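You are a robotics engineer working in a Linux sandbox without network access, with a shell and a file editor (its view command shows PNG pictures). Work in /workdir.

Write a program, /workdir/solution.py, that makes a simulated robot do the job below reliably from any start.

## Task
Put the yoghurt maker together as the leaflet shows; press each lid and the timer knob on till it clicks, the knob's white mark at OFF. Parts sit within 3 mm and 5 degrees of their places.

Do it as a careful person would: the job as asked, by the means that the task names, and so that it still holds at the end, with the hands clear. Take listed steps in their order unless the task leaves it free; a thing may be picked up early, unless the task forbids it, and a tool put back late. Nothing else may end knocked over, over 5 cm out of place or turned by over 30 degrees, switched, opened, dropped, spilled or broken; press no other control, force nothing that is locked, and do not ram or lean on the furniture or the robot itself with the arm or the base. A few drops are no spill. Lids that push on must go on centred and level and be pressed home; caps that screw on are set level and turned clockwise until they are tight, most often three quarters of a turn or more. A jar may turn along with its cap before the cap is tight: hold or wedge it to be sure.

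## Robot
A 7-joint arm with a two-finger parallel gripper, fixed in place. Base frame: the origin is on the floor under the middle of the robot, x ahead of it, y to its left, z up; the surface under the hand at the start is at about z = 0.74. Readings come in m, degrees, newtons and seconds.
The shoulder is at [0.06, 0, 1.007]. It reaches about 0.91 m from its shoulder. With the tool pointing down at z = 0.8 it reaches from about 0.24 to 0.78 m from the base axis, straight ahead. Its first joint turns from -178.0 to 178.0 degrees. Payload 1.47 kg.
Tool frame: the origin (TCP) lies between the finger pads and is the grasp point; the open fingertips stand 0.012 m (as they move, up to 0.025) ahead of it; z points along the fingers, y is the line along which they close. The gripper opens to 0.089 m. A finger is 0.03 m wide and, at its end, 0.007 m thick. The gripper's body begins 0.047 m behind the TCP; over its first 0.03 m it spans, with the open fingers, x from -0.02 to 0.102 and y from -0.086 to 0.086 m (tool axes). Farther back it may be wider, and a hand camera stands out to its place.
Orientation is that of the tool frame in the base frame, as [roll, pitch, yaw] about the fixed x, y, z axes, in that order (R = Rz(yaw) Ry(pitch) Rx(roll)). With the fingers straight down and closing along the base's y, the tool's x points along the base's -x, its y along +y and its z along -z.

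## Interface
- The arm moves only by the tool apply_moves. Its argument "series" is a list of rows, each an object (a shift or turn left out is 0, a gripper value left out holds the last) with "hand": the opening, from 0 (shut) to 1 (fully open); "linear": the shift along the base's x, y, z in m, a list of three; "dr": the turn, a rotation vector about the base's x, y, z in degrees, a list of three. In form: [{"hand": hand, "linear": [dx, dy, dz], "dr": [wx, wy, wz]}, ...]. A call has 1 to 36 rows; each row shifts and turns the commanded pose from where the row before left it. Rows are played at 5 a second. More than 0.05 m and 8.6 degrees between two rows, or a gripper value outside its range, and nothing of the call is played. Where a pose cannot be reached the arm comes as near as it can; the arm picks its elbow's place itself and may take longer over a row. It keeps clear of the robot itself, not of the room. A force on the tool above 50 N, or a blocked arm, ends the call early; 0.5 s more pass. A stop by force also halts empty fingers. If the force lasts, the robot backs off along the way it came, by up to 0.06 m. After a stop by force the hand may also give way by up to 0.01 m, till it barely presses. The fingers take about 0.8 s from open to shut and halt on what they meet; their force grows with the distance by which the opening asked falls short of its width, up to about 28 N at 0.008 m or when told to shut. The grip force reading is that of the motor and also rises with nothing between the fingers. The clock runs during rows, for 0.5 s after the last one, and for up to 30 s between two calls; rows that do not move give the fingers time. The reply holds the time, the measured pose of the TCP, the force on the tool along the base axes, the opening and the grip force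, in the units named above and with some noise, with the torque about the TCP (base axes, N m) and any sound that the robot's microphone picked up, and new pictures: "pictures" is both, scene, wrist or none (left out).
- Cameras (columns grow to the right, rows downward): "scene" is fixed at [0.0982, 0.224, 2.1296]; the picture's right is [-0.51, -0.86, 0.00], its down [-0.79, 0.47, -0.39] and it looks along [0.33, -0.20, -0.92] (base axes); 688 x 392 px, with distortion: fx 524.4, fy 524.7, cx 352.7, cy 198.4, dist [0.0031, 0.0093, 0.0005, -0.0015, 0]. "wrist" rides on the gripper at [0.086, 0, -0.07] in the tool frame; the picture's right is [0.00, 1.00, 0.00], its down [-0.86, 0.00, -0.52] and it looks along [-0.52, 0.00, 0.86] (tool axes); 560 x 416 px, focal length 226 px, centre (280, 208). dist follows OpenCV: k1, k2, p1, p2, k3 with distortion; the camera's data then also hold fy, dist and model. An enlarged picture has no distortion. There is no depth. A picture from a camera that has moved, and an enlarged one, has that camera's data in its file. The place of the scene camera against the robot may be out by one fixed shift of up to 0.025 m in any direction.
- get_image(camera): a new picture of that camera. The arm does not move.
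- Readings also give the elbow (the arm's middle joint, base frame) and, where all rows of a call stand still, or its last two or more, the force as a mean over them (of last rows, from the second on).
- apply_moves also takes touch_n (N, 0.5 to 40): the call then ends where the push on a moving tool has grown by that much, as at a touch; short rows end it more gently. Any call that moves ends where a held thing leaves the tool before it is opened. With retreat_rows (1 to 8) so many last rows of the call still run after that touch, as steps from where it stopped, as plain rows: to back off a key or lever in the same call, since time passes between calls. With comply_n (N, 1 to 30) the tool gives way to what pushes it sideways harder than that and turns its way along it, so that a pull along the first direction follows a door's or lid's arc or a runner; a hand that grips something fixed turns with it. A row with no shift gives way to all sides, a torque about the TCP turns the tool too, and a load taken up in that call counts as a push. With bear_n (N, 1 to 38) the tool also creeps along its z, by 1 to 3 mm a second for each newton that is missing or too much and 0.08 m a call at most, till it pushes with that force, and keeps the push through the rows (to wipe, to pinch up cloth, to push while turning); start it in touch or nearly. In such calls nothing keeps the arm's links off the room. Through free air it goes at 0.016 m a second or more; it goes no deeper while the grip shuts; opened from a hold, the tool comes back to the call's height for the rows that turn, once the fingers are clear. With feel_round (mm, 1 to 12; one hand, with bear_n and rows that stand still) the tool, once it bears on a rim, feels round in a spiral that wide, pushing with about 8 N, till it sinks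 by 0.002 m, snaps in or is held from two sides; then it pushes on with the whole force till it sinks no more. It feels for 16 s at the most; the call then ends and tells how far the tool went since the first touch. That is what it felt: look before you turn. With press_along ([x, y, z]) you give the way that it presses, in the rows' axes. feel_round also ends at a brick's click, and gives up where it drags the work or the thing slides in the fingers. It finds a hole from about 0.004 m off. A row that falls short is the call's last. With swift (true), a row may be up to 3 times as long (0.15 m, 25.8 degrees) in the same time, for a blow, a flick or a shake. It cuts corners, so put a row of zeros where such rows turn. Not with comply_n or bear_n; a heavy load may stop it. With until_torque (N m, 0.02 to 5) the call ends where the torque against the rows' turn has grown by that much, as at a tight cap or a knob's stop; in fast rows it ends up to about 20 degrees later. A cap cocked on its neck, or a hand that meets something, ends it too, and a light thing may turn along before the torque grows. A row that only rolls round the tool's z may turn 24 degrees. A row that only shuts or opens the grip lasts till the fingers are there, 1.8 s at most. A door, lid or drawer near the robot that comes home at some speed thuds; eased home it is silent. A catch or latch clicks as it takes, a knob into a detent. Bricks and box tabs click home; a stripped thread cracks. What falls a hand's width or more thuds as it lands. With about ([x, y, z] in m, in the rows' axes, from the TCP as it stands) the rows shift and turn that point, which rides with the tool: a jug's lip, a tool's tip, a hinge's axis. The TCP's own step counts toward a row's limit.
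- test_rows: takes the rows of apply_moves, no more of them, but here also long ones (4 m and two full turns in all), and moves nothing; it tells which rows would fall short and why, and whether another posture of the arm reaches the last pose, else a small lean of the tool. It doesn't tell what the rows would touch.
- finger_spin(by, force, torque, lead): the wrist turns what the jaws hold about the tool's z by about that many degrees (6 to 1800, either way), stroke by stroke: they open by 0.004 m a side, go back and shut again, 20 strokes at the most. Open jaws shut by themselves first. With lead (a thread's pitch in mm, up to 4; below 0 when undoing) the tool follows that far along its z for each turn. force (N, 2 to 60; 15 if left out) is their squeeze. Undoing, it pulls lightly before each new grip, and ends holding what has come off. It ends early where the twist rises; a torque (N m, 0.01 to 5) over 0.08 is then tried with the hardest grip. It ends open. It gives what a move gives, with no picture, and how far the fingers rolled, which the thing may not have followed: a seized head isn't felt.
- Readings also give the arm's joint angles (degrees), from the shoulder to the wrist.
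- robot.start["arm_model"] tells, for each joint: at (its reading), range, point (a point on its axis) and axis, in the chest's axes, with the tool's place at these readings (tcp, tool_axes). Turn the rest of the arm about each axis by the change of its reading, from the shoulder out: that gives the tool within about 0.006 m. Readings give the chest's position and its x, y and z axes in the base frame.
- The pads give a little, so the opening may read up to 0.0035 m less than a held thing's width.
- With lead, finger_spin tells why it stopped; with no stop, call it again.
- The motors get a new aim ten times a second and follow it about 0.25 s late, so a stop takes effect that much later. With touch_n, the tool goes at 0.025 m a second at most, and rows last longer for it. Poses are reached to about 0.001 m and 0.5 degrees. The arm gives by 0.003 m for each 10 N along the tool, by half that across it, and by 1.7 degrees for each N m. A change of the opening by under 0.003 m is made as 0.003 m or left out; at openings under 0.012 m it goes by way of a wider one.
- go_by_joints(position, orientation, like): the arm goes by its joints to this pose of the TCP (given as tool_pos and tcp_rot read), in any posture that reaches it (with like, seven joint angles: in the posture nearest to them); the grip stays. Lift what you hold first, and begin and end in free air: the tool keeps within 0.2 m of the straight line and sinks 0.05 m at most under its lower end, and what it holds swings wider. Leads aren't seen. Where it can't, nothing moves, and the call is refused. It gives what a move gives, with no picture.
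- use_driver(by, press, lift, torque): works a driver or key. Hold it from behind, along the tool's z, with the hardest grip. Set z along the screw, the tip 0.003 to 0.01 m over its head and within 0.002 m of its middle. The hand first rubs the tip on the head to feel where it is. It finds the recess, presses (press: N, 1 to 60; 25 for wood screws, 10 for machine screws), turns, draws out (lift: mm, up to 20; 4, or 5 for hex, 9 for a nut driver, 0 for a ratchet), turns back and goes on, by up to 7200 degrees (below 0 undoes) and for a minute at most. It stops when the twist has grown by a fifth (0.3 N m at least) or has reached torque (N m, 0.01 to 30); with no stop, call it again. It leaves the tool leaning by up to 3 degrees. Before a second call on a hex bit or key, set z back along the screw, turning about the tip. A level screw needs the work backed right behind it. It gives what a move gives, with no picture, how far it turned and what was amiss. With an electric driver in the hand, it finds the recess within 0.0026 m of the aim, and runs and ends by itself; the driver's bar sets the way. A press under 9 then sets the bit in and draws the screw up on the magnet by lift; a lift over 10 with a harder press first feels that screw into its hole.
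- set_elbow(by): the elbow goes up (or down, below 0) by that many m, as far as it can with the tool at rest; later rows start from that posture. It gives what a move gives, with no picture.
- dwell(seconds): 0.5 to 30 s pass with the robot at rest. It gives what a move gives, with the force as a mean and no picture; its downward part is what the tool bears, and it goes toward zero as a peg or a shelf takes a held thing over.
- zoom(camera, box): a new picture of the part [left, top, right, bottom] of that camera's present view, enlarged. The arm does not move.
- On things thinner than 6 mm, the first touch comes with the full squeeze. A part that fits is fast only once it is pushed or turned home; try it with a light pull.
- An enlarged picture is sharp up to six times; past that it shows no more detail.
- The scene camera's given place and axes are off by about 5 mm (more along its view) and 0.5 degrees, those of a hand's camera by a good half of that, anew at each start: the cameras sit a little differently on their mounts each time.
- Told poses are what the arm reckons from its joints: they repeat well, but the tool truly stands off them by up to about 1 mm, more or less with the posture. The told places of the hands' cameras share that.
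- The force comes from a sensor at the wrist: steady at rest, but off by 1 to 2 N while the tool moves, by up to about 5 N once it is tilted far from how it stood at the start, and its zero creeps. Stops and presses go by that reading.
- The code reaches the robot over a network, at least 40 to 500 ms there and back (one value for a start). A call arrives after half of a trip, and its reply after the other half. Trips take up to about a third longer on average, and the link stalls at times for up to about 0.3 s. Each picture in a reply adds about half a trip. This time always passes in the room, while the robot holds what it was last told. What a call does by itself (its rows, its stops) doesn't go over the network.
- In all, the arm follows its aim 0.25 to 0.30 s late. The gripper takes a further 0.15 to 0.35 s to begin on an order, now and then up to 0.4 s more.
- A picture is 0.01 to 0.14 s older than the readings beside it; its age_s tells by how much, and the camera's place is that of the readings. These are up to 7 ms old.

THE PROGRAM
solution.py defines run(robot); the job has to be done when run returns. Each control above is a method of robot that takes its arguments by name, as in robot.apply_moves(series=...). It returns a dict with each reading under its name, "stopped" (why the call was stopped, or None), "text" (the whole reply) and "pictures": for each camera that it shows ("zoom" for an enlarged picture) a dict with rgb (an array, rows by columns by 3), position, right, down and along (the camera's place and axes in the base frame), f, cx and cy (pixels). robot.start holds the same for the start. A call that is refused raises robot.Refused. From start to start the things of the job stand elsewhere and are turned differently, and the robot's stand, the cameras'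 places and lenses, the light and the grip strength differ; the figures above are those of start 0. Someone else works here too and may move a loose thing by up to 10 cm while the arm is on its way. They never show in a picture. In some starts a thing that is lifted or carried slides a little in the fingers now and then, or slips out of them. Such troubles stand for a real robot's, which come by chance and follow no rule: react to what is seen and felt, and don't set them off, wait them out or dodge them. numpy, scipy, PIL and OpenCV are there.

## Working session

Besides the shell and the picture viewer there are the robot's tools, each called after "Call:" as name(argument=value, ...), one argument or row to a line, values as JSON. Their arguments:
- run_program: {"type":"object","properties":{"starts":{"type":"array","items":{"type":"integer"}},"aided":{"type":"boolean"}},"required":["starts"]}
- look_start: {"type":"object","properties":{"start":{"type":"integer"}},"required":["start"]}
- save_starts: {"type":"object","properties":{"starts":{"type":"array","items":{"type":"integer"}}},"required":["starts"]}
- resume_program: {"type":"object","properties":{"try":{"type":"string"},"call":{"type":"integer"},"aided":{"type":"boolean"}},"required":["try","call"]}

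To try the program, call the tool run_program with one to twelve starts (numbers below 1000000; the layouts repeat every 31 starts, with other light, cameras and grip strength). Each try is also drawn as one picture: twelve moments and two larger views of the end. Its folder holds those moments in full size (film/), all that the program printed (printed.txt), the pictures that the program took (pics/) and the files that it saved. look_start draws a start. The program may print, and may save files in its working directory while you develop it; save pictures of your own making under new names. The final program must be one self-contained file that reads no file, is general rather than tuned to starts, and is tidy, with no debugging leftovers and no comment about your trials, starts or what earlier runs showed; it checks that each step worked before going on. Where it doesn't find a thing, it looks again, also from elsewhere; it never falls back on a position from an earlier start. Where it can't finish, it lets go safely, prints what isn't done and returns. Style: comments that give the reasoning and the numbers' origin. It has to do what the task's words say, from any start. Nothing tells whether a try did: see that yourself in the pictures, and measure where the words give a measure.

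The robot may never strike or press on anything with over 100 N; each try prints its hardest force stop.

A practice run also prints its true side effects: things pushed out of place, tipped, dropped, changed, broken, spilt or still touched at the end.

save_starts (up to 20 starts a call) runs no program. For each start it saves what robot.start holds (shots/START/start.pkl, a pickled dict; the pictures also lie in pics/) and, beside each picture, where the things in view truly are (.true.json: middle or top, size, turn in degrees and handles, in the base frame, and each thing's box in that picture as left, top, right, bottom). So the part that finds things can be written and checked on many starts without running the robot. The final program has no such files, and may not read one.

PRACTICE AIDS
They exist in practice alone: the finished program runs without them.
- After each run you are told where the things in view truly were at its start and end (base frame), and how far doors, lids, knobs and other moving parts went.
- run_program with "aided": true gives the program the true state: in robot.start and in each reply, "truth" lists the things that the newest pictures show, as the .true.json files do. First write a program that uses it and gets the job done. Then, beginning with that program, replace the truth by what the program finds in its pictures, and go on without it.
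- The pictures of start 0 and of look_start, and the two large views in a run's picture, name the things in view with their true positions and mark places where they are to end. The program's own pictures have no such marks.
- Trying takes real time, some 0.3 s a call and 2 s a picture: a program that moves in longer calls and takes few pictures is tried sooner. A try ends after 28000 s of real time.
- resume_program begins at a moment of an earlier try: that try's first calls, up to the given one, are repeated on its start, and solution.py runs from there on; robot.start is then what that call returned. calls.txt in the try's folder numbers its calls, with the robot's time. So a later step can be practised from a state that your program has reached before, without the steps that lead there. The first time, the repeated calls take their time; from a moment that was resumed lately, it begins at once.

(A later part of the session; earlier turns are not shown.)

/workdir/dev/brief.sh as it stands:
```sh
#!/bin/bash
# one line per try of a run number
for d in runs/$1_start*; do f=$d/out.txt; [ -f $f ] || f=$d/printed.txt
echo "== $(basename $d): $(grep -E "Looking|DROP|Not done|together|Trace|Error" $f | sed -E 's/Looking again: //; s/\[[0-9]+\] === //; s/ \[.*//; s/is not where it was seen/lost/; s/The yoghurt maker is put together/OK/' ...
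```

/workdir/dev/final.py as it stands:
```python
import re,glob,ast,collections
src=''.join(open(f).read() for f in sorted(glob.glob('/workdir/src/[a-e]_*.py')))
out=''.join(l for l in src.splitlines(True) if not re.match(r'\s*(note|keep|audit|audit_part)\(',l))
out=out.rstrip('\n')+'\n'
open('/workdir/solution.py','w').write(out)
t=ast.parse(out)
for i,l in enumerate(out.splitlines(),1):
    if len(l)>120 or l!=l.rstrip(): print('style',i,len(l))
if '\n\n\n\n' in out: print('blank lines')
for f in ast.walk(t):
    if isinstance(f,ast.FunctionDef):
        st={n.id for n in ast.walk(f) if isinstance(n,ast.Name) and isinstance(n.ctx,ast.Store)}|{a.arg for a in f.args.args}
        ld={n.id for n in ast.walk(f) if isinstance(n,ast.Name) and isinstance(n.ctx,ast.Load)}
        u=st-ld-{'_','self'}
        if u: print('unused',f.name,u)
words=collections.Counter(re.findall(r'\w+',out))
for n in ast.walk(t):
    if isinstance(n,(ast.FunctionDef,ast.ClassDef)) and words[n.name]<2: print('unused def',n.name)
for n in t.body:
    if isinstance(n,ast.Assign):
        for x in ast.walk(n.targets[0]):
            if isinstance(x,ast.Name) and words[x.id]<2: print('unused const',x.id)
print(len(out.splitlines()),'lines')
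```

Call:
run_program(
  starts=[93,94,96,97,98,99,101,103,105,106,108,1002],
)

```text
start 93: the program ran to its end; ended at 848 s after 552 calls; force stops 0; side effects: none; picture: runs/025_start93/film.png
truly, at the start (base frame, m): yoghurt maker base middle [0.603, 0.02, 0.773], turned -90.0 degrees; green jar rack middle [0.7, -0.222, 0.78], turned 177.0 degrees; glass yoghurt jar middle [0.359, -0.06, 0.775], turned 26.0 degrees; glass yoghurt jar middle [0.532, -0.21, 0.775], turned -66.0 degrees; glass yoghurt jar middle [0.505, -0.305, 0.775], turned 130.0 degrees; glass yoghurt jar middle [0.509, -0.405, 0.775], turned 99.0 degrees; glass yoghurt jar middle [0.666, -0.487, 0.775], turned 176.0 degrees; clear dome cover middle [0.701, 0.264, 0.789], turned -89.0 degrees; yellow jar lid middle [0.374, 0.125, 0.747], turned 45.0 degrees; yellow jar lid middle [0.504, 0.21, 0.747], turned 30.0 degrees; yellow jar lid middle [0.495, 0.345, 0.747], turned 16.0 degrees; yellow jar lid middle [0.534, 0.434, 0.747], turned -77.0 degrees; yellow jar lid middle [0.663, 0.434, 0.747], turned 20.0 degrees; black timer knob middle [0.456, -0.168, 0.749], turned -146.0 degrees
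truly, at the end (base frame, m): yoghurt maker base middle [0.603, 0.02, 0.773], turned -90.0 degrees; green jar rack middle [0.63, 0.02, 0.814], turned -162.0 degrees; glass yoghurt jar middle [0.68, -0.017, 0.809], turned 0.0 degrees; glass yoghurt jar middle [0.68, 0.056, 0.809], turned 4.0 degrees; glass yoghurt jar middle [0.609, -0.041, 0.809], turned -140.0 degrees; glass yoghurt jar middle [0.565, 0.02, 0.809], turned -26.0 degrees; glass yoghurt jar middle [0.61, 0.08, 0.809], turned 166.0 degrees; clear dome cover middle [0.63, 0.02, 0.847], turned -110.0 degrees; yellow jar lid middle [0.68, -0.017, 0.84], turned 20.0 degrees; yellow jar lid middle [0.68, 0.056, 0.84], turned -1.0 degrees; yellow jar lid middle [0.609, -0.041, 0.84], turned -39.0 degrees; yellow jar lid middle [0.61, 0.08, 0.84], turned -107.0 degrees; yellow jar lid middle [0.565, 0.02, 0.84], turned -11.0 degrees; black timer knob middle [0.495, 0.02, 0.786], turned -90.0 degrees

start 94: the program ran to its end; ended at 716 s after 479 calls; force stops 0; side effects: none; picture: runs/025_start94/film.png
truly, at the start (base frame, m): yoghurt maker base middle [0.632, -0.058, 0.773], turned -77.0 degrees; green jar rack middle [0.804, -0.412, 0.78], turned 161.0 degrees; glass yoghurt jar middle [0.409, -0.022, 0.775], turned 104.0 degrees; glass yoghurt jar middle [0.572, -0.275, 0.775], turned -84.0 degrees; glass yoghurt jar middle [0.366, -0.405, 0.775], turned -51.0 degrees; glass yoghurt jar middle [0.536, -0.521, 0.775], turned -107.0 degrees; glass yoghurt jar middle [0.463, -0.3, 0.775], turned -175.0 degrees; clear dome cover middle [0.635, 0.224, 0.789], turned -92.0 degrees; yellow jar lid middle [0.381, 0.07, 0.747], turned 174.0 degrees; yellow jar lid middle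 [0.4, 0.179, 0.747], turned 81.0 degrees; yellow jar lid middle [0.409, 0.32, 0.747], turned -96.0 degrees; yellow jar lid middle [0.581, 0.386, 0.747], turned 176.0 degrees; yellow jar lid middle [0.693, 0.383, 0.747], turned -97.0 degrees; black timer knob middle [0.426, -0.156, 0.749], turned 167.0 degrees
truly, at the end (base frame, m): yoghurt maker base middle [0.632, -0.058, 0.773], turned -77.0 degrees; green jar rack middle [0.659, -0.052, 0.814], turned -149.0 degrees; glass yoghurt jar middle [0.717, -0.077, 0.809], turned 82.0 degrees; glass yoghurt jar middle [0.626, 0.002, 0.809], turned -101.0 degrees; glass yoghurt jar middle [0.653, -0.115, 0.809], turned 70.0 degrees; glass yoghurt jar middle [0.597, -0.065, 0.809], turned -49.0 degrees; glass yoghurt jar middle [0.701, -0.005, 0.809], turned -73.0 degrees; clear dome cover middle [0.659, -0.052, 0.847], turned -119.0 degrees; yellow jar lid middle [0.717, -0.077, 0.84], turned 142.0 degrees; yellow jar lid middle [0.701, -0.005, 0.84], turned 3.0 degrees; yellow jar lid middle [0.653, -0.115, 0.84], turned -148.0 degrees; yellow jar lid middle [0.626, 0.002, 0.84], turned 84.0 degrees; yellow jar lid middle [0.597, -0.065, 0.84], turned 148.0 degrees; black timer knob middle [0.527, -0.082, 0.786], turned -78.0 degrees

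start 96: the program ran to its end; ended at 960 s after 595 calls; force stops 0; side effects: none; picture: runs/025_start96/film.png
truly, at the start (base frame, m): yoghurt maker base middle [0.603, 0.02, 0.773], turned -90.0 degrees; green jar rack middle [0.675, -0.231, 0.78], turned -72.0 degrees; glass yoghurt jar middle [0.325, -0.252, 0.775], turned -64.0 degrees; glass yoghurt jar middle [0.5, -0.23, 0.775], turned -89.0 degrees; glass yoghurt jar middle [0.373, -0.391, 0.775], turned -81.0 degrees; glass yoghurt jar middle [0.478, -0.385, 0.775], turned -114.0 degrees; glass yoghurt jar middle [0.762, -0.419, 0.775], turned 149.0 degrees; clear dome cover middle [0.697, 0.264, 0.789], turned -81.0 degrees; yellow jar lid middle [0.363, 0.088, 0.747], turned 156.0 degrees; yellow jar lid middle [0.417, 0.204, 0.747], turned -82.0 degrees; yellow jar lid middle [0.342, 0.338, 0.747], turned 39.0 degrees; yellow jar lid middle [0.469, 0.385, 0.747], turned -63.0 degrees; yellow jar lid middle [0.725, 0.457, 0.747], turned -69.0 degrees; black timer knob middle [0.395, -0.012, 0.749], turned 160.0 degrees
truly, at the end (base frame, m): yoghurt maker base middle [0.603, 0.02, 0.773], turned -90.0 degrees; green jar rack middle [0.63, 0.02, 0.814], turned -18.0 degrees; glass yoghurt jar middle [0.681, -0.017, 0.809], turned -60.0 degrees; glass yoghurt jar middle [0.567, 0.019, 0.809], turned -125.0 degrees; glass yoghurt jar middle [0.68, 0.057, 0.809], turned 23.0 degrees; glass yoghurt jar middle [0.61, -0.041, 0.809], turned -14.0 degrees; glass yoghurt jar middle [0.611, 0.079, 0.809], turned 120.0 degrees; clear dome cover middle [0.631, 0.02, 0.847], turned -101.0 degrees; yellow jar lid middle [0.681, -0.017, 0.84], turned 136.0 degrees; yellow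 jar lid middle [0.68, 0.057, 0.84], turned -153.0 degrees; yellow jar lid middle [0.61, -0.041, 0.84], turned -22.0 degrees; yellow jar lid middle [0.611, 0.079, 0.84], turned -88.0 degrees; yellow jar lid middle [0.567, 0.019, 0.84], turned -109.0 degrees; black timer knob middle [0.495, 0.02, 0.786], turned -91.0 degrees

start 97: the program ran to its end; ended at 780 s after 507 calls; force stops 0; side effects: none; picture: runs/025_start97/film.png
truly, at the start (base frame, m): yoghurt maker base middle [0.603, 0.07, 0.773], turned -90.0 degrees; green jar rack middle [0.673, -0.204, 0.78], turned -84.0 degrees; glass yoghurt jar middle [0.403, 0.188, 0.775], turned 112.0 degrees; glass yoghurt jar middle [0.577, -0.41, 0.775], turned -95.0 degrees; glass yoghurt jar middle [0.439, -0.322, 0.775], turned -165.0 degrees; glass yoghurt jar middle [0.762, -0.45, 0.775], turned -85.0 degrees; glass yoghurt jar middle [0.387, -0.102, 0.775], turned -113.0 degrees; clear dome cover middle [0.705, 0.311, 0.789], turned -94.0 degrees; yellow jar lid middle [0.366, 0.285, 0.747], turned 16.0 degrees; yellow jar lid middle [0.458, 0.31, 0.747], turned -115.0 degrees; yellow jar lid middle [0.42, 0.427, 0.747], turned -105.0 degrees; yellow jar lid middle [0.563, 0.483, 0.747], turned 88.0 degrees; yellow jar lid middle [0.55, 0.605, 0.747], turned -171.0 degrees; black timer knob middle [0.402, 0.069, 0.749], turned -53.0 degrees
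truly, at the end (base frame, m): yoghurt maker base middle [0.603, 0.07, 0.773], turned -90.0 degrees; green jar rack middle [0.631, 0.07, 0.814], turned -90.0 degrees; glass yoghurt jar middle [0.681, 0.106, 0.809], turned 132.0 degrees; glass yoghurt jar middle [0.611, 0.13, 0.809], turned -115.0 degrees; glass yoghurt jar middle [0.611, 0.01, 0.809], turned -65.0 degrees; glass yoghurt jar middle [0.682, 0.033, 0.809], turned -133.0 degrees; clear dome cover middle [0.631, 0.07, 0.847], turned -114.0 degrees; yellow jar lid middle [0.682, 0.033, 0.84], turned -25.0 degrees; yellow jar lid middle [0.681, 0.106, 0.84], turned -115.0 degrees; yellow jar lid middle [0.611, 0.01, 0.84], turned -121.0 degrees; yellow jar lid middle [0.611, 0.13, 0.84], turned 58.0 degrees; yellow jar lid middle [0.567, 0.07, 0.84], turned -156.0 degrees; black timer knob middle [0.495, 0.07, 0.786], turned -89.0 degrees

start 98: the program ran to its end; ended at 818 s after 542 calls; force stops 0; side effects: none; picture: runs/025_start98/film.png
truly, at the start (base frame, m): yoghurt maker base middle [0.603, 0.02, 0.773], turned -90.0 degrees; green jar rack middle [0.693, -0.233, 0.78], turned -77.0 degrees; glass yoghurt jar middle [0.345, 0.007, 0.775], turned -142.0 degrees; glass yoghurt jar middle [0.524, -0.312, 0.775], turned -84.0 degrees; glass yoghurt jar middle [0.428, -0.215, 0.775], turned -78.0 degrees; glass yoghurt jar middle [0.407, -0.302, 0.775], turned 42.0 degrees; glass yoghurt jar middle [0.65, -0.44, 0.775], turned -49.0 degrees; clear dome cover middle [0.703, 0.273, 0.789], turned -92.0 degrees; yellow jar lid middle [0.413, 0.213, 0.747], turned -96.0 degrees; yellow jar lid middle [0.52, 0.242, 0.747], turned -91.0 degrees; yellow jar lid middle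 [0.526, 0.327, 0.747], turned -115.0 degrees; yellow jar lid middle [0.422, 0.447, 0.747], turned 22.0 degrees; yellow jar lid middle [0.698, 0.492, 0.747], turned 147.0 degrees; black timer knob middle [0.428, 0.071, 0.749], turned 96.0 degrees
truly, at the end (base frame, m): yoghurt maker base middle [0.603, 0.02, 0.773], turned -90.0 degrees; green jar rack middle [0.631, 0.02, 0.814], turned -90.0 degrees; glass yoghurt jar middle [0.681, -0.018, 0.809], turned -177.0 degrees; glass yoghurt jar middle [0.611, 0.08, 0.809], turned -110.0 degrees; glass yoghurt jar middle [0.681, 0.057, 0.809], turned 27.0 degrees; glass yoghurt jar middle [0.61, -0.041, 0.809], turned 138.0 degrees; glass yoghurt jar middle [0.567, 0.02, 0.809], turned -153.0 degrees; clear dome cover middle [0.631, 0.02, 0.847], turned -112.0 degrees; yellow jar lid middle [0.681, -0.018, 0.84], turned -131.0 degrees; yellow jar lid middle [0.681, 0.057, 0.84], turned -11.0 degrees; yellow jar lid middle [0.61, -0.041, 0.84], turned 105.0 degrees; yellow jar lid middle [0.611, 0.08, 0.84], turned -8.0 degrees; yellow jar lid middle [0.567, 0.02, 0.84], turned 77.0 degrees; black timer knob middle [0.495, 0.02, 0.786], turned -91.0 degrees

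start 99: the program ran to its end; ended at 926 s after 626 calls; force stops 0; side effects: none; picture: runs/025_start99/film.png
truly, at the start (base frame, m): yoghurt maker base middle [0.599, 0.033, 0.773], turned -89.0 degrees; green jar rack middle [0.682, -0.249, 0.78], turned -83.0 degrees; glass yoghurt jar middle [0.5, -0.173, 0.775], turned 152.0 degrees; glass yoghurt jar middle [0.371, -0.187, 0.775], turned -42.0 degrees; glass yoghurt jar middle [0.486, -0.281, 0.775], turned -76.0 degrees; glass yoghurt jar middle [0.456, -0.399, 0.775], turned -21.0 degrees; glass yoghurt jar middle [0.76, -0.452, 0.775], turned -100.0 degrees; clear dome cover middle [0.703, 0.28, 0.789], turned -86.0 degrees; yellow jar lid middle [0.381, 0.168, 0.747], turned -8.0 degrees; yellow jar lid middle [0.487, 0.191, 0.747], turned 179.0 degrees; yellow jar lid middle [0.288, 0.255, 0.747], turned 119.0 degrees; yellow jar lid middle [0.452, 0.385, 0.747], turned 11.0 degrees; yellow jar lid middle [0.68, 0.449, 0.747], turned -2.0 degrees; black timer knob middle [0.383, 0.013, 0.749], turned 22.0 degrees
truly, at the end (base frame, m): yoghurt maker base middle [0.599, 0.033, 0.773], turned -89.0 degrees; green jar rack middle [0.627, 0.033, 0.814], turned -89.0 degrees; glass yoghurt jar middle [0.677, 0.071, 0.809], turned -137.0 degrees; glass yoghurt jar middle [0.678, -0.003, 0.809], turned -46.0 degrees; glass yoghurt jar middle [0.608, -0.026, 0.809], turned 14.0 degrees; glass yoghurt jar middle [0.606, 0.093, 0.809], turned -35.0 degrees; glass yoghurt jar middle [0.563, 0.032, 0.809], turned -91.0 degrees; clear dome cover middle [0.627, 0.034, 0.847], turned -107.0 degrees; yellow jar lid middle [0.677, 0.071, 0.84], turned -82.0 degrees; yellow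 jar lid middle [0.608, -0.026, 0.84], turned 150.0 degrees; yellow jar lid middle [0.678, -0.003, 0.84], turned 70.0 degrees; yellow jar lid middle [0.606, 0.093, 0.84], turned -18.0 degrees; yellow jar lid middle [0.563, 0.032, 0.84], turned -36.0 degrees; black timer knob middle [0.492, 0.031, 0.786], turned -88.0 degrees

start 101: the program ran to its end; ended at 857 s after 506 calls; force stops 0; side effects: none; picture: runs/025_start101/film.png
truly, at the start (base frame, m): yoghurt maker base middle [0.602, -0.08, 0.773], turned -90.0 degrees; green jar rack middle [0.606, -0.334, 0.78], turned -85.0 degrees; glass yoghurt jar middle [0.393, -0.11, 0.775], turned -17.0 degrees; glass yoghurt jar middle [0.377, -0.219, 0.775], turned -142.0 degrees; glass yoghurt jar middle [0.376, -0.314, 0.775], turned -55.0 degrees; glass yoghurt jar middle [0.447, -0.466, 0.775], turned -131.0 degrees; glass yoghurt jar middle [0.688, -0.562, 0.775], turned 123.0 degrees; clear dome cover middle [0.678, 0.196, 0.789], turned -88.0 degrees; yellow jar lid middle [0.465, 0.094, 0.747], turned -92.0 degrees; yellow jar lid middle [0.492, 0.206, 0.747], turned -111.0 degrees; yellow jar lid middle [0.392, 0.262, 0.747], turned 161.0 degrees; yellow jar lid middle [0.575, 0.381, 0.747], turned -171.0 degrees; yellow jar lid middle [0.817, 0.405, 0.747], turned 47.0 degrees; black timer knob middle [0.397, 0.05, 0.749], turned -73.0 degrees; leaflet middle [0.924, -0.055, 0.873], turned -91.0 degrees
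truly, at the end (base frame, m): yoghurt maker base middle [0.603, -0.08, 0.773], turned -90.0 degrees; green jar rack middle [0.631, -0.081, 0.814], turned -90.0 degrees; glass yoghurt jar middle [0.681, -0.117, 0.809], turned -32.0 degrees; glass yoghurt jar middle [0.681, -0.043, 0.809], turned -52.0 degrees; glass yoghurt jar middle [0.611, -0.141, 0.809], turned 50.0 degrees; glass yoghurt jar middle [0.611, -0.02, 0.809], turned -141.0 degrees; glass yoghurt jar middle [0.567, -0.08, 0.809], turned 160.0 degrees; clear dome cover middle [0.63, -0.08, 0.847], turned -113.0 degrees; yellow jar lid middle [0.681, -0.117, 0.84], turned -112.0 degrees; yellow jar lid middle [0.611, -0.141, 0.84], turned 94.0 degrees; yellow jar lid middle [0.681, -0.043, 0.84], turned 72.0 degrees; yellow jar lid middle [0.611, -0.02, 0.84], turned 119.0 degrees; yellow jar lid middle [0.567, -0.08, 0.84], turned 27.0 degrees; black timer knob middle [0.495, -0.08, 0.786], turned -90.0 degrees

start 103: the program ran to its end; ended at 696 s after 477 calls; force stops 0; side effects: none; picture: runs/025_start103/film.png
truly, at the start (base frame, m): yoghurt maker base middle [0.603, 0.07, 0.773], turned -90.0 degrees; green jar rack middle [0.688, -0.19, 0.78], turned -77.0 degrees; glass yoghurt jar middle [0.456, -0.107, 0.775], turned -6.0 degrees; glass yoghurt jar middle [0.352, -0.088, 0.775], turned -143.0 degrees; glass yoghurt jar middle [0.494, -0.205, 0.775], turned 24.0 degrees; glass yoghurt jar middle [0.448, -0.392, 0.775], turned 45.0 degrees; glass yoghurt jar middle [0.78, -0.373, 0.775], turned 32.0 degrees; clear dome cover middle [0.678, 0.319, 0.789], turned -88.0 degrees; yellow jar lid middle [0.411, 0.245, 0.747], turned 20.0 degrees; yellow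 jar lid middle [0.276, 0.256, 0.747], turned 36.0 degrees; yellow jar lid middle [0.419, 0.45, 0.747], turned 119.0 degrees; yellow jar lid middle [0.524, 0.488, 0.747], turned -112.0 degrees; yellow jar lid middle [0.635, 0.502, 0.747], turned -73.0 degrees; black timer knob middle [0.412, 0.026, 0.749], turned 126.0 degrees
truly, at the end (base frame, m): yoghurt maker base middle [0.603, 0.07, 0.773], turned -90.0 degrees; green jar rack middle [0.629, 0.07, 0.814], turned -18.0 degrees; glass yoghurt jar middle [0.68, 0.107, 0.809], turned 59.0 degrees; glass yoghurt jar middle [0.679, 0.033, 0.809], turned -164.0 degrees; glass yoghurt jar middle [0.61, 0.01, 0.809], turned 110.0 degrees; glass yoghurt jar middle [0.61, 0.13, 0.809], turned 30.0 degrees; glass yoghurt jar middle [0.566, 0.071, 0.809], turned 62.0 degrees; clear dome cover middle [0.63, 0.07, 0.847], turned -108.0 degrees; yellow jar lid middle [0.68, 0.107, 0.84], turned 25.0 degrees; yellow jar lid middle [0.679, 0.033, 0.84], turned -25.0 degrees; yellow jar lid middle [0.61, 0.01, 0.84], turned 54.0 degrees; yellow jar lid middle [0.61, 0.13, 0.84], turned -148.0 degrees; yellow jar lid middle [0.566, 0.071, 0.84], turned -109.0 degrees; black timer knob middle [0.495, 0.07, 0.786], turned -90.0 degrees

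start 105: the program ran to its end; ended at 862 s after 516 calls; force stops 0; side effects: none; picture: runs/025_start105/film.png
truly, at the start (base frame, m): yoghurt maker base middle [0.614, 0.022, 0.773], turned -91.0 degrees; green jar rack middle [0.672, -0.228, 0.78], turned -81.0 degrees; glass yoghurt jar middle [0.307, -0.141, 0.775], turned 50.0 degrees; glass yoghurt jar middle [0.416, -0.216, 0.775], turned -74.0 degrees; glass yoghurt jar middle [0.505, -0.17, 0.775], turned -71.0 degrees; glass yoghurt jar middle [0.567, -0.39, 0.775], turned -81.0 degrees; glass yoghurt jar middle [0.782, -0.398, 0.775], turned 176.0 degrees; clear dome cover middle [0.674, 0.299, 0.789], turned -101.0 degrees; yellow jar lid middle [0.413, 0.155, 0.747], turned -150.0 degrees; yellow jar lid middle [0.488, 0.293, 0.747], turned 12.0 degrees; yellow jar lid middle [0.317, 0.332, 0.747], turned -90.0 degrees; yellow jar lid middle [0.457, 0.505, 0.747], turned -109.0 degrees; yellow jar lid middle [0.717, 0.526, 0.747], turned -77.0 degrees; black timer knob middle [0.437, -0.012, 0.749], turned 179.0 degrees
truly, at the end (base frame, m): yoghurt maker base middle [0.614, 0.022, 0.773], turned -91.0 degrees; green jar rack middle [0.642, 0.023, 0.814], turned -91.0 degrees; glass yoghurt jar middle [0.692, -0.015, 0.809], turned 44.0 degrees; glass yoghurt jar middle [0.693, 0.059, 0.809], turned 6.0 degrees; glass yoghurt jar middle [0.621, -0.037, 0.809], turned 8.0 degrees; glass yoghurt jar middle [0.623, 0.083, 0.809], turned -102.0 degrees; glass yoghurt jar middle [0.579, 0.023, 0.809], turned -155.0 degrees; clear dome cover middle [0.642, 0.022, 0.847], turned -127.0 degrees; yellow jar lid middle [0.692, -0.015, 0.84], turned -175.0 degrees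; yellow jar lid middle [0.621, -0.037, 0.84], turned -95.0 degrees; yellow jar lid middle [0.693, 0.059, 0.84], turned -100.0 degrees; yellow jar lid middle [0.623, 0.083, 0.84], turned -150.0 degrees; yellow jar lid middle [0.579, 0.023, 0.84], turned -117.0 degrees; black timer knob middle [0.507, 0.024, 0.786], turned -91.0 degrees

start 106: the program ran to its end; ended at 823 s after 499 calls; force stops 0; side effects: none; picture: runs/025_start106/film.png
truly, at the start (base frame, m): yoghurt maker base middle [0.672, -0.042, 0.773], turned -91.0 degrees; green jar rack middle [0.758, -0.32, 0.78], turned -4.0 degrees; glass yoghurt jar middle [0.474, -0.092, 0.775], turned -53.0 degrees; glass yoghurt jar middle [0.564, -0.43, 0.775], turned -180.0 degrees; glass yoghurt jar middle [0.711, -0.499, 0.775], turned 161.0 degrees; glass yoghurt jar middle [0.379, -0.252, 0.775], turned 69.0 degrees; glass yoghurt jar middle [0.584, -0.344, 0.775], turned -150.0 degrees; clear dome cover middle [0.724, 0.221, 0.789], turned -89.0 degrees; yellow jar lid middle [0.478, 0.144, 0.747], turned -95.0 degrees; yellow jar lid middle [0.559, 0.234, 0.747], turned -101.0 degrees; yellow jar lid middle [0.331, 0.203, 0.747], turned 1.0 degrees; yellow jar lid middle [0.47, 0.377, 0.747], turned 179.0 degrees; yellow jar lid middle [0.691, 0.444, 0.747], turned 177.0 degrees; black timer knob middle [0.56, -0.19, 0.749], turned -131.0 degrees
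truly, at the end (base frame, m): yoghurt maker base middle [0.672, -0.042, 0.773], turned -91.0 degrees; green jar rack middle [0.699, -0.043, 0.814], turned -18.0 degrees; glass yoghurt jar middle [0.75, -0.006, 0.809], turned 11.0 degrees; glass yoghurt jar middle [0.679, 0.017, 0.809], turned 160.0 degrees; glass yoghurt jar middle [0.75, -0.08, 0.809], turned 73.0 degrees; glass yoghurt jar middle [0.678, -0.103, 0.809], turned -36.0 degrees; clear dome cover middle [0.699, -0.042, 0.847], turned -108.0 degrees; yellow jar lid middle [0.75, -0.006, 0.84], turned -76.0 degrees; yellow jar lid middle [0.678, -0.103, 0.84], turned 99.0 degrees; yellow jar lid middle [0.75, -0.08, 0.84], turned -45.0 degrees; yellow jar lid middle [0.679, 0.017, 0.84], turned 155.0 degrees; yellow jar lid middle [0.635, -0.042, 0.84], turned 172.0 degrees; black timer knob middle [0.564, -0.041, 0.786], turned -91.0 degrees

start 108: the program ran to its end; ended at 685 s after 482 calls; force stops 0; side effects: none; picture: runs/025_start108/film.png
truly, at the start (base frame, m): yoghurt maker base middle [0.603, 0.12, 0.773], turned -90.0 degrees; green jar rack middle [0.69, -0.12, 0.78], turned -75.0 degrees; glass yoghurt jar middle [0.289, -0.178, 0.775], turned -122.0 degrees; glass yoghurt jar middle [0.476, -0.049, 0.775], turned 173.0 degrees; glass yoghurt jar middle [0.504, -0.162, 0.775], turned -17.0 degrees; glass yoghurt jar middle [0.39, -0.279, 0.775], turned 159.0 degrees; glass yoghurt jar middle [0.653, -0.333, 0.775], turned -141.0 degrees; clear dome cover middle [0.696, 0.363, 0.789], turned -93.0 degrees; yellow jar lid middle [0.367, 0.366, 0.747], turned 110.0 degrees; yellow jar lid middle [0.529, 0.295, 0.747], turned -111.0 degrees; yellow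 jar lid middle [0.492, 0.442, 0.747], turned 130.0 degrees; yellow jar lid middle [0.507, 0.54, 0.747], turned 121.0 degrees; yellow jar lid middle [0.635, 0.551, 0.747], turned -174.0 degrees; black timer knob middle [0.346, 0.111, 0.749], turned 73.0 degrees
truly, at the end (base frame, m): yoghurt maker base middle [0.603, 0.12, 0.773], turned -90.0 degrees; green jar rack middle [0.631, 0.12, 0.814], turned -18.0 degrees; glass yoghurt jar middle [0.681, 0.084, 0.809], turned -116.0 degrees; glass yoghurt jar middle [0.681, 0.158, 0.809], turned -131.0 degrees; glass yoghurt jar middle [0.611, 0.18, 0.809], turned -57.0 degrees; glass yoghurt jar middle [0.611, 0.06, 0.809], turned -101.0 degrees; glass yoghurt jar middle [0.567, 0.12, 0.809], turned -111.0 degrees; clear dome cover middle [0.631, 0.12, 0.847], turned -113.0 degrees; yellow jar lid middle [0.681, 0.084, 0.84], turned 66.0 degrees; yellow jar lid middle [0.681, 0.158, 0.84], turned 129.0 degrees; yellow jar lid middle [0.611, 0.06, 0.84], turned 120.0 degrees; yellow jar lid middle [0.611, 0.18, 0.84], turned 86.0 degrees; yellow jar lid middle [0.567, 0.12, 0.84], turned -109.0 degrees; black timer knob middle [0.495, 0.12, 0.786], turned -90.0 degrees

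start 1002: the program ran to its end; ended at 868 s after 547 calls; force stops 0; side effects: none; picture: runs/025_start1002/film.png
truly, at the start (base frame, m): yoghurt maker base middle [0.603, 0.07, 0.773], turned -90.0 degrees; green jar rack middle [0.688, -0.19, 0.78], turned -77.0 degrees; glass yoghurt jar middle [0.456, -0.107, 0.775], turned -6.0 degrees; glass yoghurt jar middle [0.352, -0.088, 0.775], turned -143.0 degrees; glass yoghurt jar middle [0.494, -0.205, 0.775], turned 24.0 degrees; glass yoghurt jar middle [0.448, -0.392, 0.775], turned 45.0 degrees; glass yoghurt jar middle [0.78, -0.373, 0.775], turned 32.0 degrees; clear dome cover middle [0.678, 0.319, 0.789], turned -88.0 degrees; yellow jar lid middle [0.411, 0.245, 0.747], turned 20.0 degrees; yellow jar lid middle [0.276, 0.256, 0.747], turned 36.0 degrees; yellow jar lid middle [0.419, 0.45, 0.747], turned 119.0 degrees; yellow jar lid middle [0.524, 0.488, 0.747], turned -112.0 degrees; yellow jar lid middle [0.635, 0.502, 0.747], turned -73.0 degrees; black timer knob middle [0.412, 0.026, 0.749], turned 126.0 degrees
truly, at the end (base frame, m): yoghurt maker base middle [0.603, 0.07, 0.773], turned -90.0 degrees; green jar rack middle [0.63, 0.071, 0.814], turned -18.0 degrees; glass yoghurt jar middle [0.681, 0.107, 0.809], turned 59.0 degrees; glass yoghurt jar middle [0.681, 0.033, 0.809], turned -163.0 degrees; glass yoghurt jar middle [0.61, 0.011, 0.809], turned 110.0 degrees; glass yoghurt jar middle [0.611, 0.13, 0.809], turned 34.0 degrees; glass yoghurt jar middle [0.566, 0.071, 0.809], turned 58.0 degrees; clear dome cover middle [0.631, 0.07, 0.847], turned -111.0 degrees; yellow jar lid middle [0.681, 0.107, 0.84], turned 25.0 degrees; yellow jar lid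 middle [0.681, 0.033, 0.84], turned -14.0 degrees; yellow jar lid middle [0.61, 0.011, 0.84], turned 110.0 degrees; yellow jar lid middle [0.611, 0.13, 0.84], turned -151.0 degrees; yellow jar lid middle [0.566, 0.071, 0.84], turned -78.0 degrees; black timer knob middle [0.495, 0.07, 0.786], turned -90.0 degrees
```

```bash
cd /workdir && dev/brief.sh 025 | head -200
```

```text
== 025_start1002: the dome won't go in.;OK.;
== 025_start101: OK.;
== 025_start103: OK.;
== 025_start105: the fingers did not close on the lid.;OK.;
== 025_start106: the lid lost.;OK.;
== 025_start108: OK.;
== 025_start93: the part slipped out of the fingers.;the jar lost.;OK.;
== 025_start94: the part slipped out of the fingers.;OK.;
== 025_start96: 2 the part slipped out of the fingers.;OK.;
== 025_start97: OK.;
== 025_start98: 2 the part slipped out of the fingers.;OK.;
== 025_start99: 2 the part slipped out of the fingers.;the dome won't go in.;the part slipped out of the fingers.;OK.;
```

```bash
cd /workdir && python3 dev/final.py && wc solution.py && cp solution.py safe/solution_026.py
```

```text
unused def run
1811 lines
 1811 11588 89419 solution.py
```

Call:
run_program(
  starts=[16,17,18,19,20,21],
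)

```text
start 16: the program ran to its end; ended at 706 s after 499 calls; force stops 0; side effects: none; picture: runs/026_start16/film.png
truly, at the start (base frame, m): yoghurt maker base middle [0.589, -0.072, 0.773], turned -88.0 degrees; green jar rack middle [0.69, -0.32, 0.78], turned -75.0 degrees; glass yoghurt jar middle [0.319, -0.358, 0.775], turned 78.0 degrees; glass yoghurt jar middle [0.455, -0.298, 0.775], turned -64.0 degrees; glass yoghurt jar middle [0.516, -0.396, 0.775], turned 153.0 degrees; glass yoghurt jar middle [0.492, -0.511, 0.775], turned -6.0 degrees; glass yoghurt jar middle [0.668, -0.507, 0.775], turned -64.0 degrees; clear dome cover middle [0.69, 0.164, 0.789], turned -90.0 degrees; yellow jar lid middle [0.31, 0.002, 0.747], turned -155.0 degrees; yellow jar lid middle [0.284, 0.146, 0.747], turned 3.0 degrees; yellow jar lid middle [0.514, 0.226, 0.747], turned -84.0 degrees; yellow jar lid middle [0.488, 0.334, 0.747], turned 69.0 degrees; yellow jar lid middle [0.805, 0.33, 0.747], turned -49.0 degrees; black timer knob middle [0.52, 0.117, 0.749], turned 99.0 degrees
truly, at the end (base frame, m): yoghurt maker base middle [0.589, -0.071, 0.773], turned -88.0 degrees; green jar rack middle [0.617, -0.07, 0.814], turned -88.0 degrees; glass yoghurt jar middle [0.669, -0.105, 0.809], turned 100.0 degrees; glass yoghurt jar middle [0.667, -0.031, 0.809], turned 23.0 degrees; glass yoghurt jar middle [0.6, -0.13, 0.809], turned -105.0 degrees; glass yoghurt jar middle [0.595, -0.01, 0.809], turned -10.0 degrees; glass yoghurt jar middle [0.554, -0.073, 0.809], turned -22.0 degrees; clear dome cover middle [0.616, -0.07, 0.847], turned -113.0 degrees; yellow jar lid middle [0.669, -0.105, 0.84], turned -13.0 degrees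; yellow jar lid middle [0.667, -0.031, 0.84], turned -70.0 degrees; yellow jar lid middle [0.6, -0.13, 0.84], turned 149.0 degrees; yellow jar lid middle [0.595, -0.01, 0.84], turned 46.0 degrees; yellow jar lid middle [0.554, -0.073, 0.84], turned -83.0 degrees; black timer knob middle [0.481, -0.075, 0.786], turned -86.0 degrees
The yoghurt maker is put together.

start 17: the program ran to its end; ended at 714 s after 495 calls; force stops 0; side effects: none; picture: runs/026_start17/film.png
truly, at the start (base frame, m): yoghurt maker base middle [0.603, 0.02, 0.773], turned -90.0 degrees; green jar rack middle [0.655, -0.234, 0.78], turned -69.0 degrees; glass yoghurt jar middle [0.405, 0.111, 0.775], turned 76.0 degrees; glass yoghurt jar middle [0.41, -0.233, 0.775], turned -42.0 degrees; glass yoghurt jar middle [0.481, -0.417, 0.775], turned 80.0 degrees; glass yoghurt jar middle [0.592, -0.451, 0.775], turned -179.0 degrees; glass yoghurt jar middle [0.712, -0.45, 0.775], turned -143.0 degrees; clear dome cover middle [0.706, 0.262, 0.789], turned -91.0 degrees; yellow jar lid middle [0.546, 0.216, 0.747], turned -82.0 degrees; yellow jar lid middle [0.363, 0.257, 0.747], turned -150.0 degrees; yellow jar lid middle [0.471, 0.347, 0.747], turned 11.0 degrees; yellow jar lid middle [0.483, 0.512, 0.747], turned 68.0 degrees; yellow jar lid middle [0.658, 0.471, 0.747], turned 37.0 degrees; black timer knob middle [0.393, -0.043, 0.749], turned 141.0 degrees
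truly, at the end (base frame, m): yoghurt maker base middle [0.603, 0.02, 0.773], turned -90.0 degrees; green jar rack middle [0.631, 0.02, 0.814], turned -18.0 degrees; glass yoghurt jar middle [0.681, 0.057, 0.809], turned 106.0 degrees; glass yoghurt jar middle [0.681, -0.017, 0.809], turned -42.0 degrees; glass yoghurt jar middle [0.61, -0.04, 0.809], turned -171.0 degrees; glass yoghurt jar middle [0.611, 0.08, 0.809], turned 161.0 degrees; glass yoghurt jar middle [0.567, 0.02, 0.809], turned -113.0 degrees; clear dome cover middle [0.631, 0.02, 0.847], turned -111.0 degrees; yellow jar lid middle [0.681, 0.057, 0.84], turned 152.0 degrees; yellow jar lid middle [0.681, -0.017, 0.84], turned 165.0 degrees; yellow jar lid middle [0.61, -0.04, 0.84], turned -44.0 degrees; yellow jar lid middle [0.611, 0.08, 0.84], turned 30.0 degrees; yellow jar lid middle [0.567, 0.02, 0.84], turned 32.0 degrees; black timer knob middle [0.495, 0.02, 0.786], turned -91.0 degrees
Looking again: the jar is not where it was seen.
The yoghurt maker is put together.

start 18: the program ran to its end; ended at 689 s after 480 calls; force stops 0; side effects: none; picture: runs/026_start18/film.png
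truly, at the start (base frame, m): yoghurt maker base middle [0.675, -0.022, 0.773], turned -91.0 degrees; green jar rack middle [0.737, -0.262, 0.78], turned 89.0 degrees; glass yoghurt jar middle [0.411, -0.042, 0.775], turned 161.0 degrees; glass yoghurt jar middle [0.429, -0.247, 0.775], turned -109.0 degrees; glass yoghurt jar middle [0.422, -0.338, 0.775], turned 177.0 degrees; glass yoghurt jar middle [0.742, -0.512, 0.775], turned 161.0 degrees; glass yoghurt jar middle [0.6, -0.435, 0.775], turned 9.0 degrees; clear dome cover middle [0.722, 0.219, 0.789], turned -88.0 degrees; yellow jar lid middle [0.413, 0.054, 0.747], turned -94.0 degrees; yellow jar lid middle [0.454, 0.157, 0.747], turned 27.0 degrees; yellow jar lid middle [0.405, 0.262, 0.747], turned 48.0 degrees; yellow jar lid middle [0.506, 0.392, 0.747], turned -70.0 degrees; yellow jar lid middle [0.679, 0.449, 0.747], turned 40.0 degrees; black timer knob middle [0.52, -0.168, 0.749], turned 111.0 degrees
truly, at the end (base frame, m): yoghurt maker base middle [0.675, -0.022, 0.773], turned -91.0 degrees; green jar rack middle [0.703, -0.023, 0.814], turned 125.0 degrees; glass yoghurt jar middle [0.753, -0.061, 0.809], turned 130.0 degrees; glass yoghurt jar middle [0.754, 0.014, 0.809], turned -20.0 degrees; glass yoghurt jar middle [0.682, -0.083, 0.809], turned -80.0 degrees; glass yoghurt jar middle [0.64, -0.022, 0.809], turned -160.0 degrees; glass yoghurt jar middle [0.684, 0.037, 0.809], turned -12.0 degrees; clear dome cover middle [0.703, -0.023, 0.847], turned -109.0 degrees; yellow jar lid middle [0.753, -0.061, 0.84], turned -110.0 degrees; yellow jar lid middle [0.754, 0.014, 0.84], turned 42.0 degrees; yellow jar lid middle [0.682, -0.083, 0.84], turned -3.0 degrees; yellow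 jar lid middle [0.684, 0.037, 0.84], turned -91.0 degrees; yellow jar lid middle [0.64, -0.022, 0.84], turned 40.0 degrees; black timer knob middle [0.568, -0.02, 0.786], turned -92.0 degrees
The yoghurt maker is put together.

start 19: the program ran to its end; ended at 815 s after 504 calls; force stops 0; side effects: none; picture: runs/026_start19/film.png
truly, at the start (base frame, m): yoghurt maker base middle [0.603, 0.02, 0.773], turned -90.0 degrees; green jar rack middle [0.689, -0.224, 0.78], turned -80.0 degrees; glass yoghurt jar middle [0.394, -0.007, 0.775], turned -140.0 degrees; glass yoghurt jar middle [0.322, -0.204, 0.775], turned -36.0 degrees; glass yoghurt jar middle [0.501, -0.16, 0.775], turned 154.0 degrees; glass yoghurt jar middle [0.487, -0.366, 0.775], turned -31.0 degrees; glass yoghurt jar middle [0.729, -0.423, 0.775], turned 143.0 degrees; clear dome cover middle [0.683, 0.277, 0.789], turned -90.0 degrees; yellow jar lid middle [0.378, 0.118, 0.747], turned 152.0 degrees; yellow jar lid middle [0.402, 0.276, 0.747], turned -52.0 degrees; yellow jar lid middle [0.411, 0.367, 0.747], turned 180.0 degrees; yellow jar lid middle [0.516, 0.42, 0.747], turned 114.0 degrees; yellow jar lid middle [0.714, 0.468, 0.747], turned -85.0 degrees; black timer knob middle [0.411, -0.11, 0.749], turned 40.0 degrees
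truly, at the end (base frame, m): yoghurt maker base middle [0.603, 0.02, 0.773], turned -90.0 degrees; green jar rack middle [0.631, 0.02, 0.814], turned -90.0 degrees; glass yoghurt jar middle [0.681, 0.057, 0.809], turned -90.0 degrees; glass yoghurt jar middle [0.681, -0.017, 0.809], turned -33.0 degrees; glass yoghurt jar middle [0.611, -0.04, 0.809], turned -127.0 degrees; glass yoghurt jar middle [0.61, 0.08, 0.809], turned -51.0 degrees; glass yoghurt jar middle [0.568, 0.02, 0.809], turned 173.0 degrees; clear dome cover middle [0.631, 0.02, 0.847], turned -110.0 degrees; yellow jar lid middle [0.681, -0.017, 0.84], turned 127.0 degrees; yellow jar lid middle [0.681, 0.057, 0.84], turned -52.0 degrees; yellow jar lid middle [0.611, -0.04, 0.84], turned 169.0 degrees; yellow jar lid middle [0.61, 0.08, 0.84], turned 84.0 degrees; yellow jar lid middle [0.568, 0.02, 0.84], turned -126.0 degrees; black timer knob middle [0.495, 0.02, 0.786], turned -89.0 degrees
The yoghurt maker is put together.

start 20: the program ran to its end; ended at 652 s after 464 calls; force stops 0; side effects: none; picture: runs/026_start20/film.png
truly, at the start (base frame, m): yoghurt maker base middle [0.603, 0.02, 0.773], turned -90.0 degrees; green jar rack middle [0.674, -0.27, 0.78], turned 0.0 degrees; glass yoghurt jar middle [0.401, -0.043, 0.775], turned -98.0 degrees; glass yoghurt jar middle [0.435, -0.274, 0.775], turned 75.0 degrees; glass yoghurt jar middle [0.344, -0.325, 0.775], turned -2.0 degrees; glass yoghurt jar middle [0.464, -0.154, 0.775], turned 101.0 degrees; glass yoghurt jar middle [0.549, -0.44, 0.775], turned 99.0 degrees; clear dome cover middle [0.694, 0.264, 0.789], turned -95.0 degrees; yellow jar lid middle [0.476, 0.176, 0.747], turned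 -87.0 degrees; yellow jar lid middle [0.436, 0.259, 0.747], turned -165.0 degrees; yellow jar lid middle [0.412, 0.387, 0.747], turned 101.0 degrees; yellow jar lid middle [0.516, 0.372, 0.747], turned -94.0 degrees; yellow jar lid middle [0.592, 0.52, 0.747], turned 125.0 degrees; black timer knob middle [0.36, 0.143, 0.749], turned -36.0 degrees
truly, at the end (base frame, m): yoghurt maker base middle [0.603, 0.02, 0.773], turned -90.0 degrees; green jar rack middle [0.63, 0.019, 0.814], turned 54.0 degrees; glass yoghurt jar middle [0.68, -0.018, 0.809], turned -128.0 degrees; glass yoghurt jar middle [0.61, 0.079, 0.809], turned 50.0 degrees; glass yoghurt jar middle [0.681, 0.056, 0.809], turned 99.0 degrees; glass yoghurt jar middle [0.61, -0.04, 0.809], turned -179.0 degrees; clear dome cover middle [0.631, 0.02, 0.847], turned -115.0 degrees; yellow jar lid middle [0.68, -0.018, 0.84], turned -147.0 degrees; yellow jar lid middle [0.681, 0.056, 0.84], turned -130.0 degrees; yellow jar lid middle [0.61, -0.04, 0.84], turned 41.0 degrees; yellow jar lid middle [0.61, 0.079, 0.84], turned -119.0 degrees; yellow jar lid middle [0.566, 0.019, 0.84], turned 115.0 degrees; black timer knob middle [0.495, 0.02, 0.786], turned -89.0 degrees
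The yoghurt maker is put together.

start 21: the program ran to its end; ended at 658 s after 475 calls; force stops 0; side effects: none; picture: runs/026_start21/film.png
truly, at the start (base frame, m): yoghurt maker base middle [0.652, -0.09, 0.773], turned -79.0 degrees; green jar rack middle [0.759, -0.454, 0.78], turned -102.0 degrees; glass yoghurt jar middle [0.639, -0.286, 0.775], turned -178.0 degrees; glass yoghurt jar middle [0.447, -0.335, 0.775], turned 83.0 degrees; glass yoghurt jar middle [0.564, -0.394, 0.775], turned -65.0 degrees; glass yoghurt jar middle [0.574, -0.615, 0.775], turned -93.0 degrees; glass yoghurt jar middle [0.434, -0.555, 0.775], turned -102.0 degrees; clear dome cover middle [0.69, 0.164, 0.789], turned -90.0 degrees; yellow jar lid middle [0.383, 0.059, 0.747], turned 86.0 degrees; yellow jar lid middle [0.342, 0.175, 0.747], turned -58.0 degrees; yellow jar lid middle [0.457, 0.151, 0.747], turned -116.0 degrees; yellow jar lid middle [0.568, 0.351, 0.747], turned -68.0 degrees; yellow jar lid middle [0.747, 0.315, 0.747], turned -89.0 degrees; black timer knob middle [0.456, -0.239, 0.749], turned -57.0 degrees
truly, at the end (base frame, m): yoghurt maker base middle [0.652, -0.09, 0.773], turned -79.0 degrees; green jar rack middle [0.679, -0.085, 0.814], turned -79.0 degrees; glass yoghurt jar middle [0.671, -0.148, 0.809], turned -82.0 degrees; glass yoghurt jar middle [0.736, -0.112, 0.809], turned 100.0 degrees; glass yoghurt jar middle [0.721, -0.039, 0.809], turned 31.0 degrees; glass yoghurt jar middle [0.616, -0.098, 0.809], turned -32.0 degrees; glass yoghurt jar middle [0.648, -0.03, 0.809], turned -97.0 degrees; clear dome cover middle [0.679, -0.085, 0.847], turned -114.0 degrees; yellow jar lid middle [0.736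, -0.112, 0.84], turned 51.0 degrees; yellow jar lid middle [0.721, -0.039, 0.84], turned -142.0 degrees; yellow jar lid middle [0.671, -0.148, 0.84], turned -150.0 degrees; yellow jar lid middle [0.648, -0.03, 0.84], turned -127.0 degrees; yellow jar lid middle [0.616, -0.098, 0.84], turned 167.0 degrees; black timer knob middle [0.546, -0.11, 0.786], turned -80.0 degrees; leaflet middle [0.929, -0.08, 0.873], turned -90.0 degrees
The yoghurt maker is put together.
```

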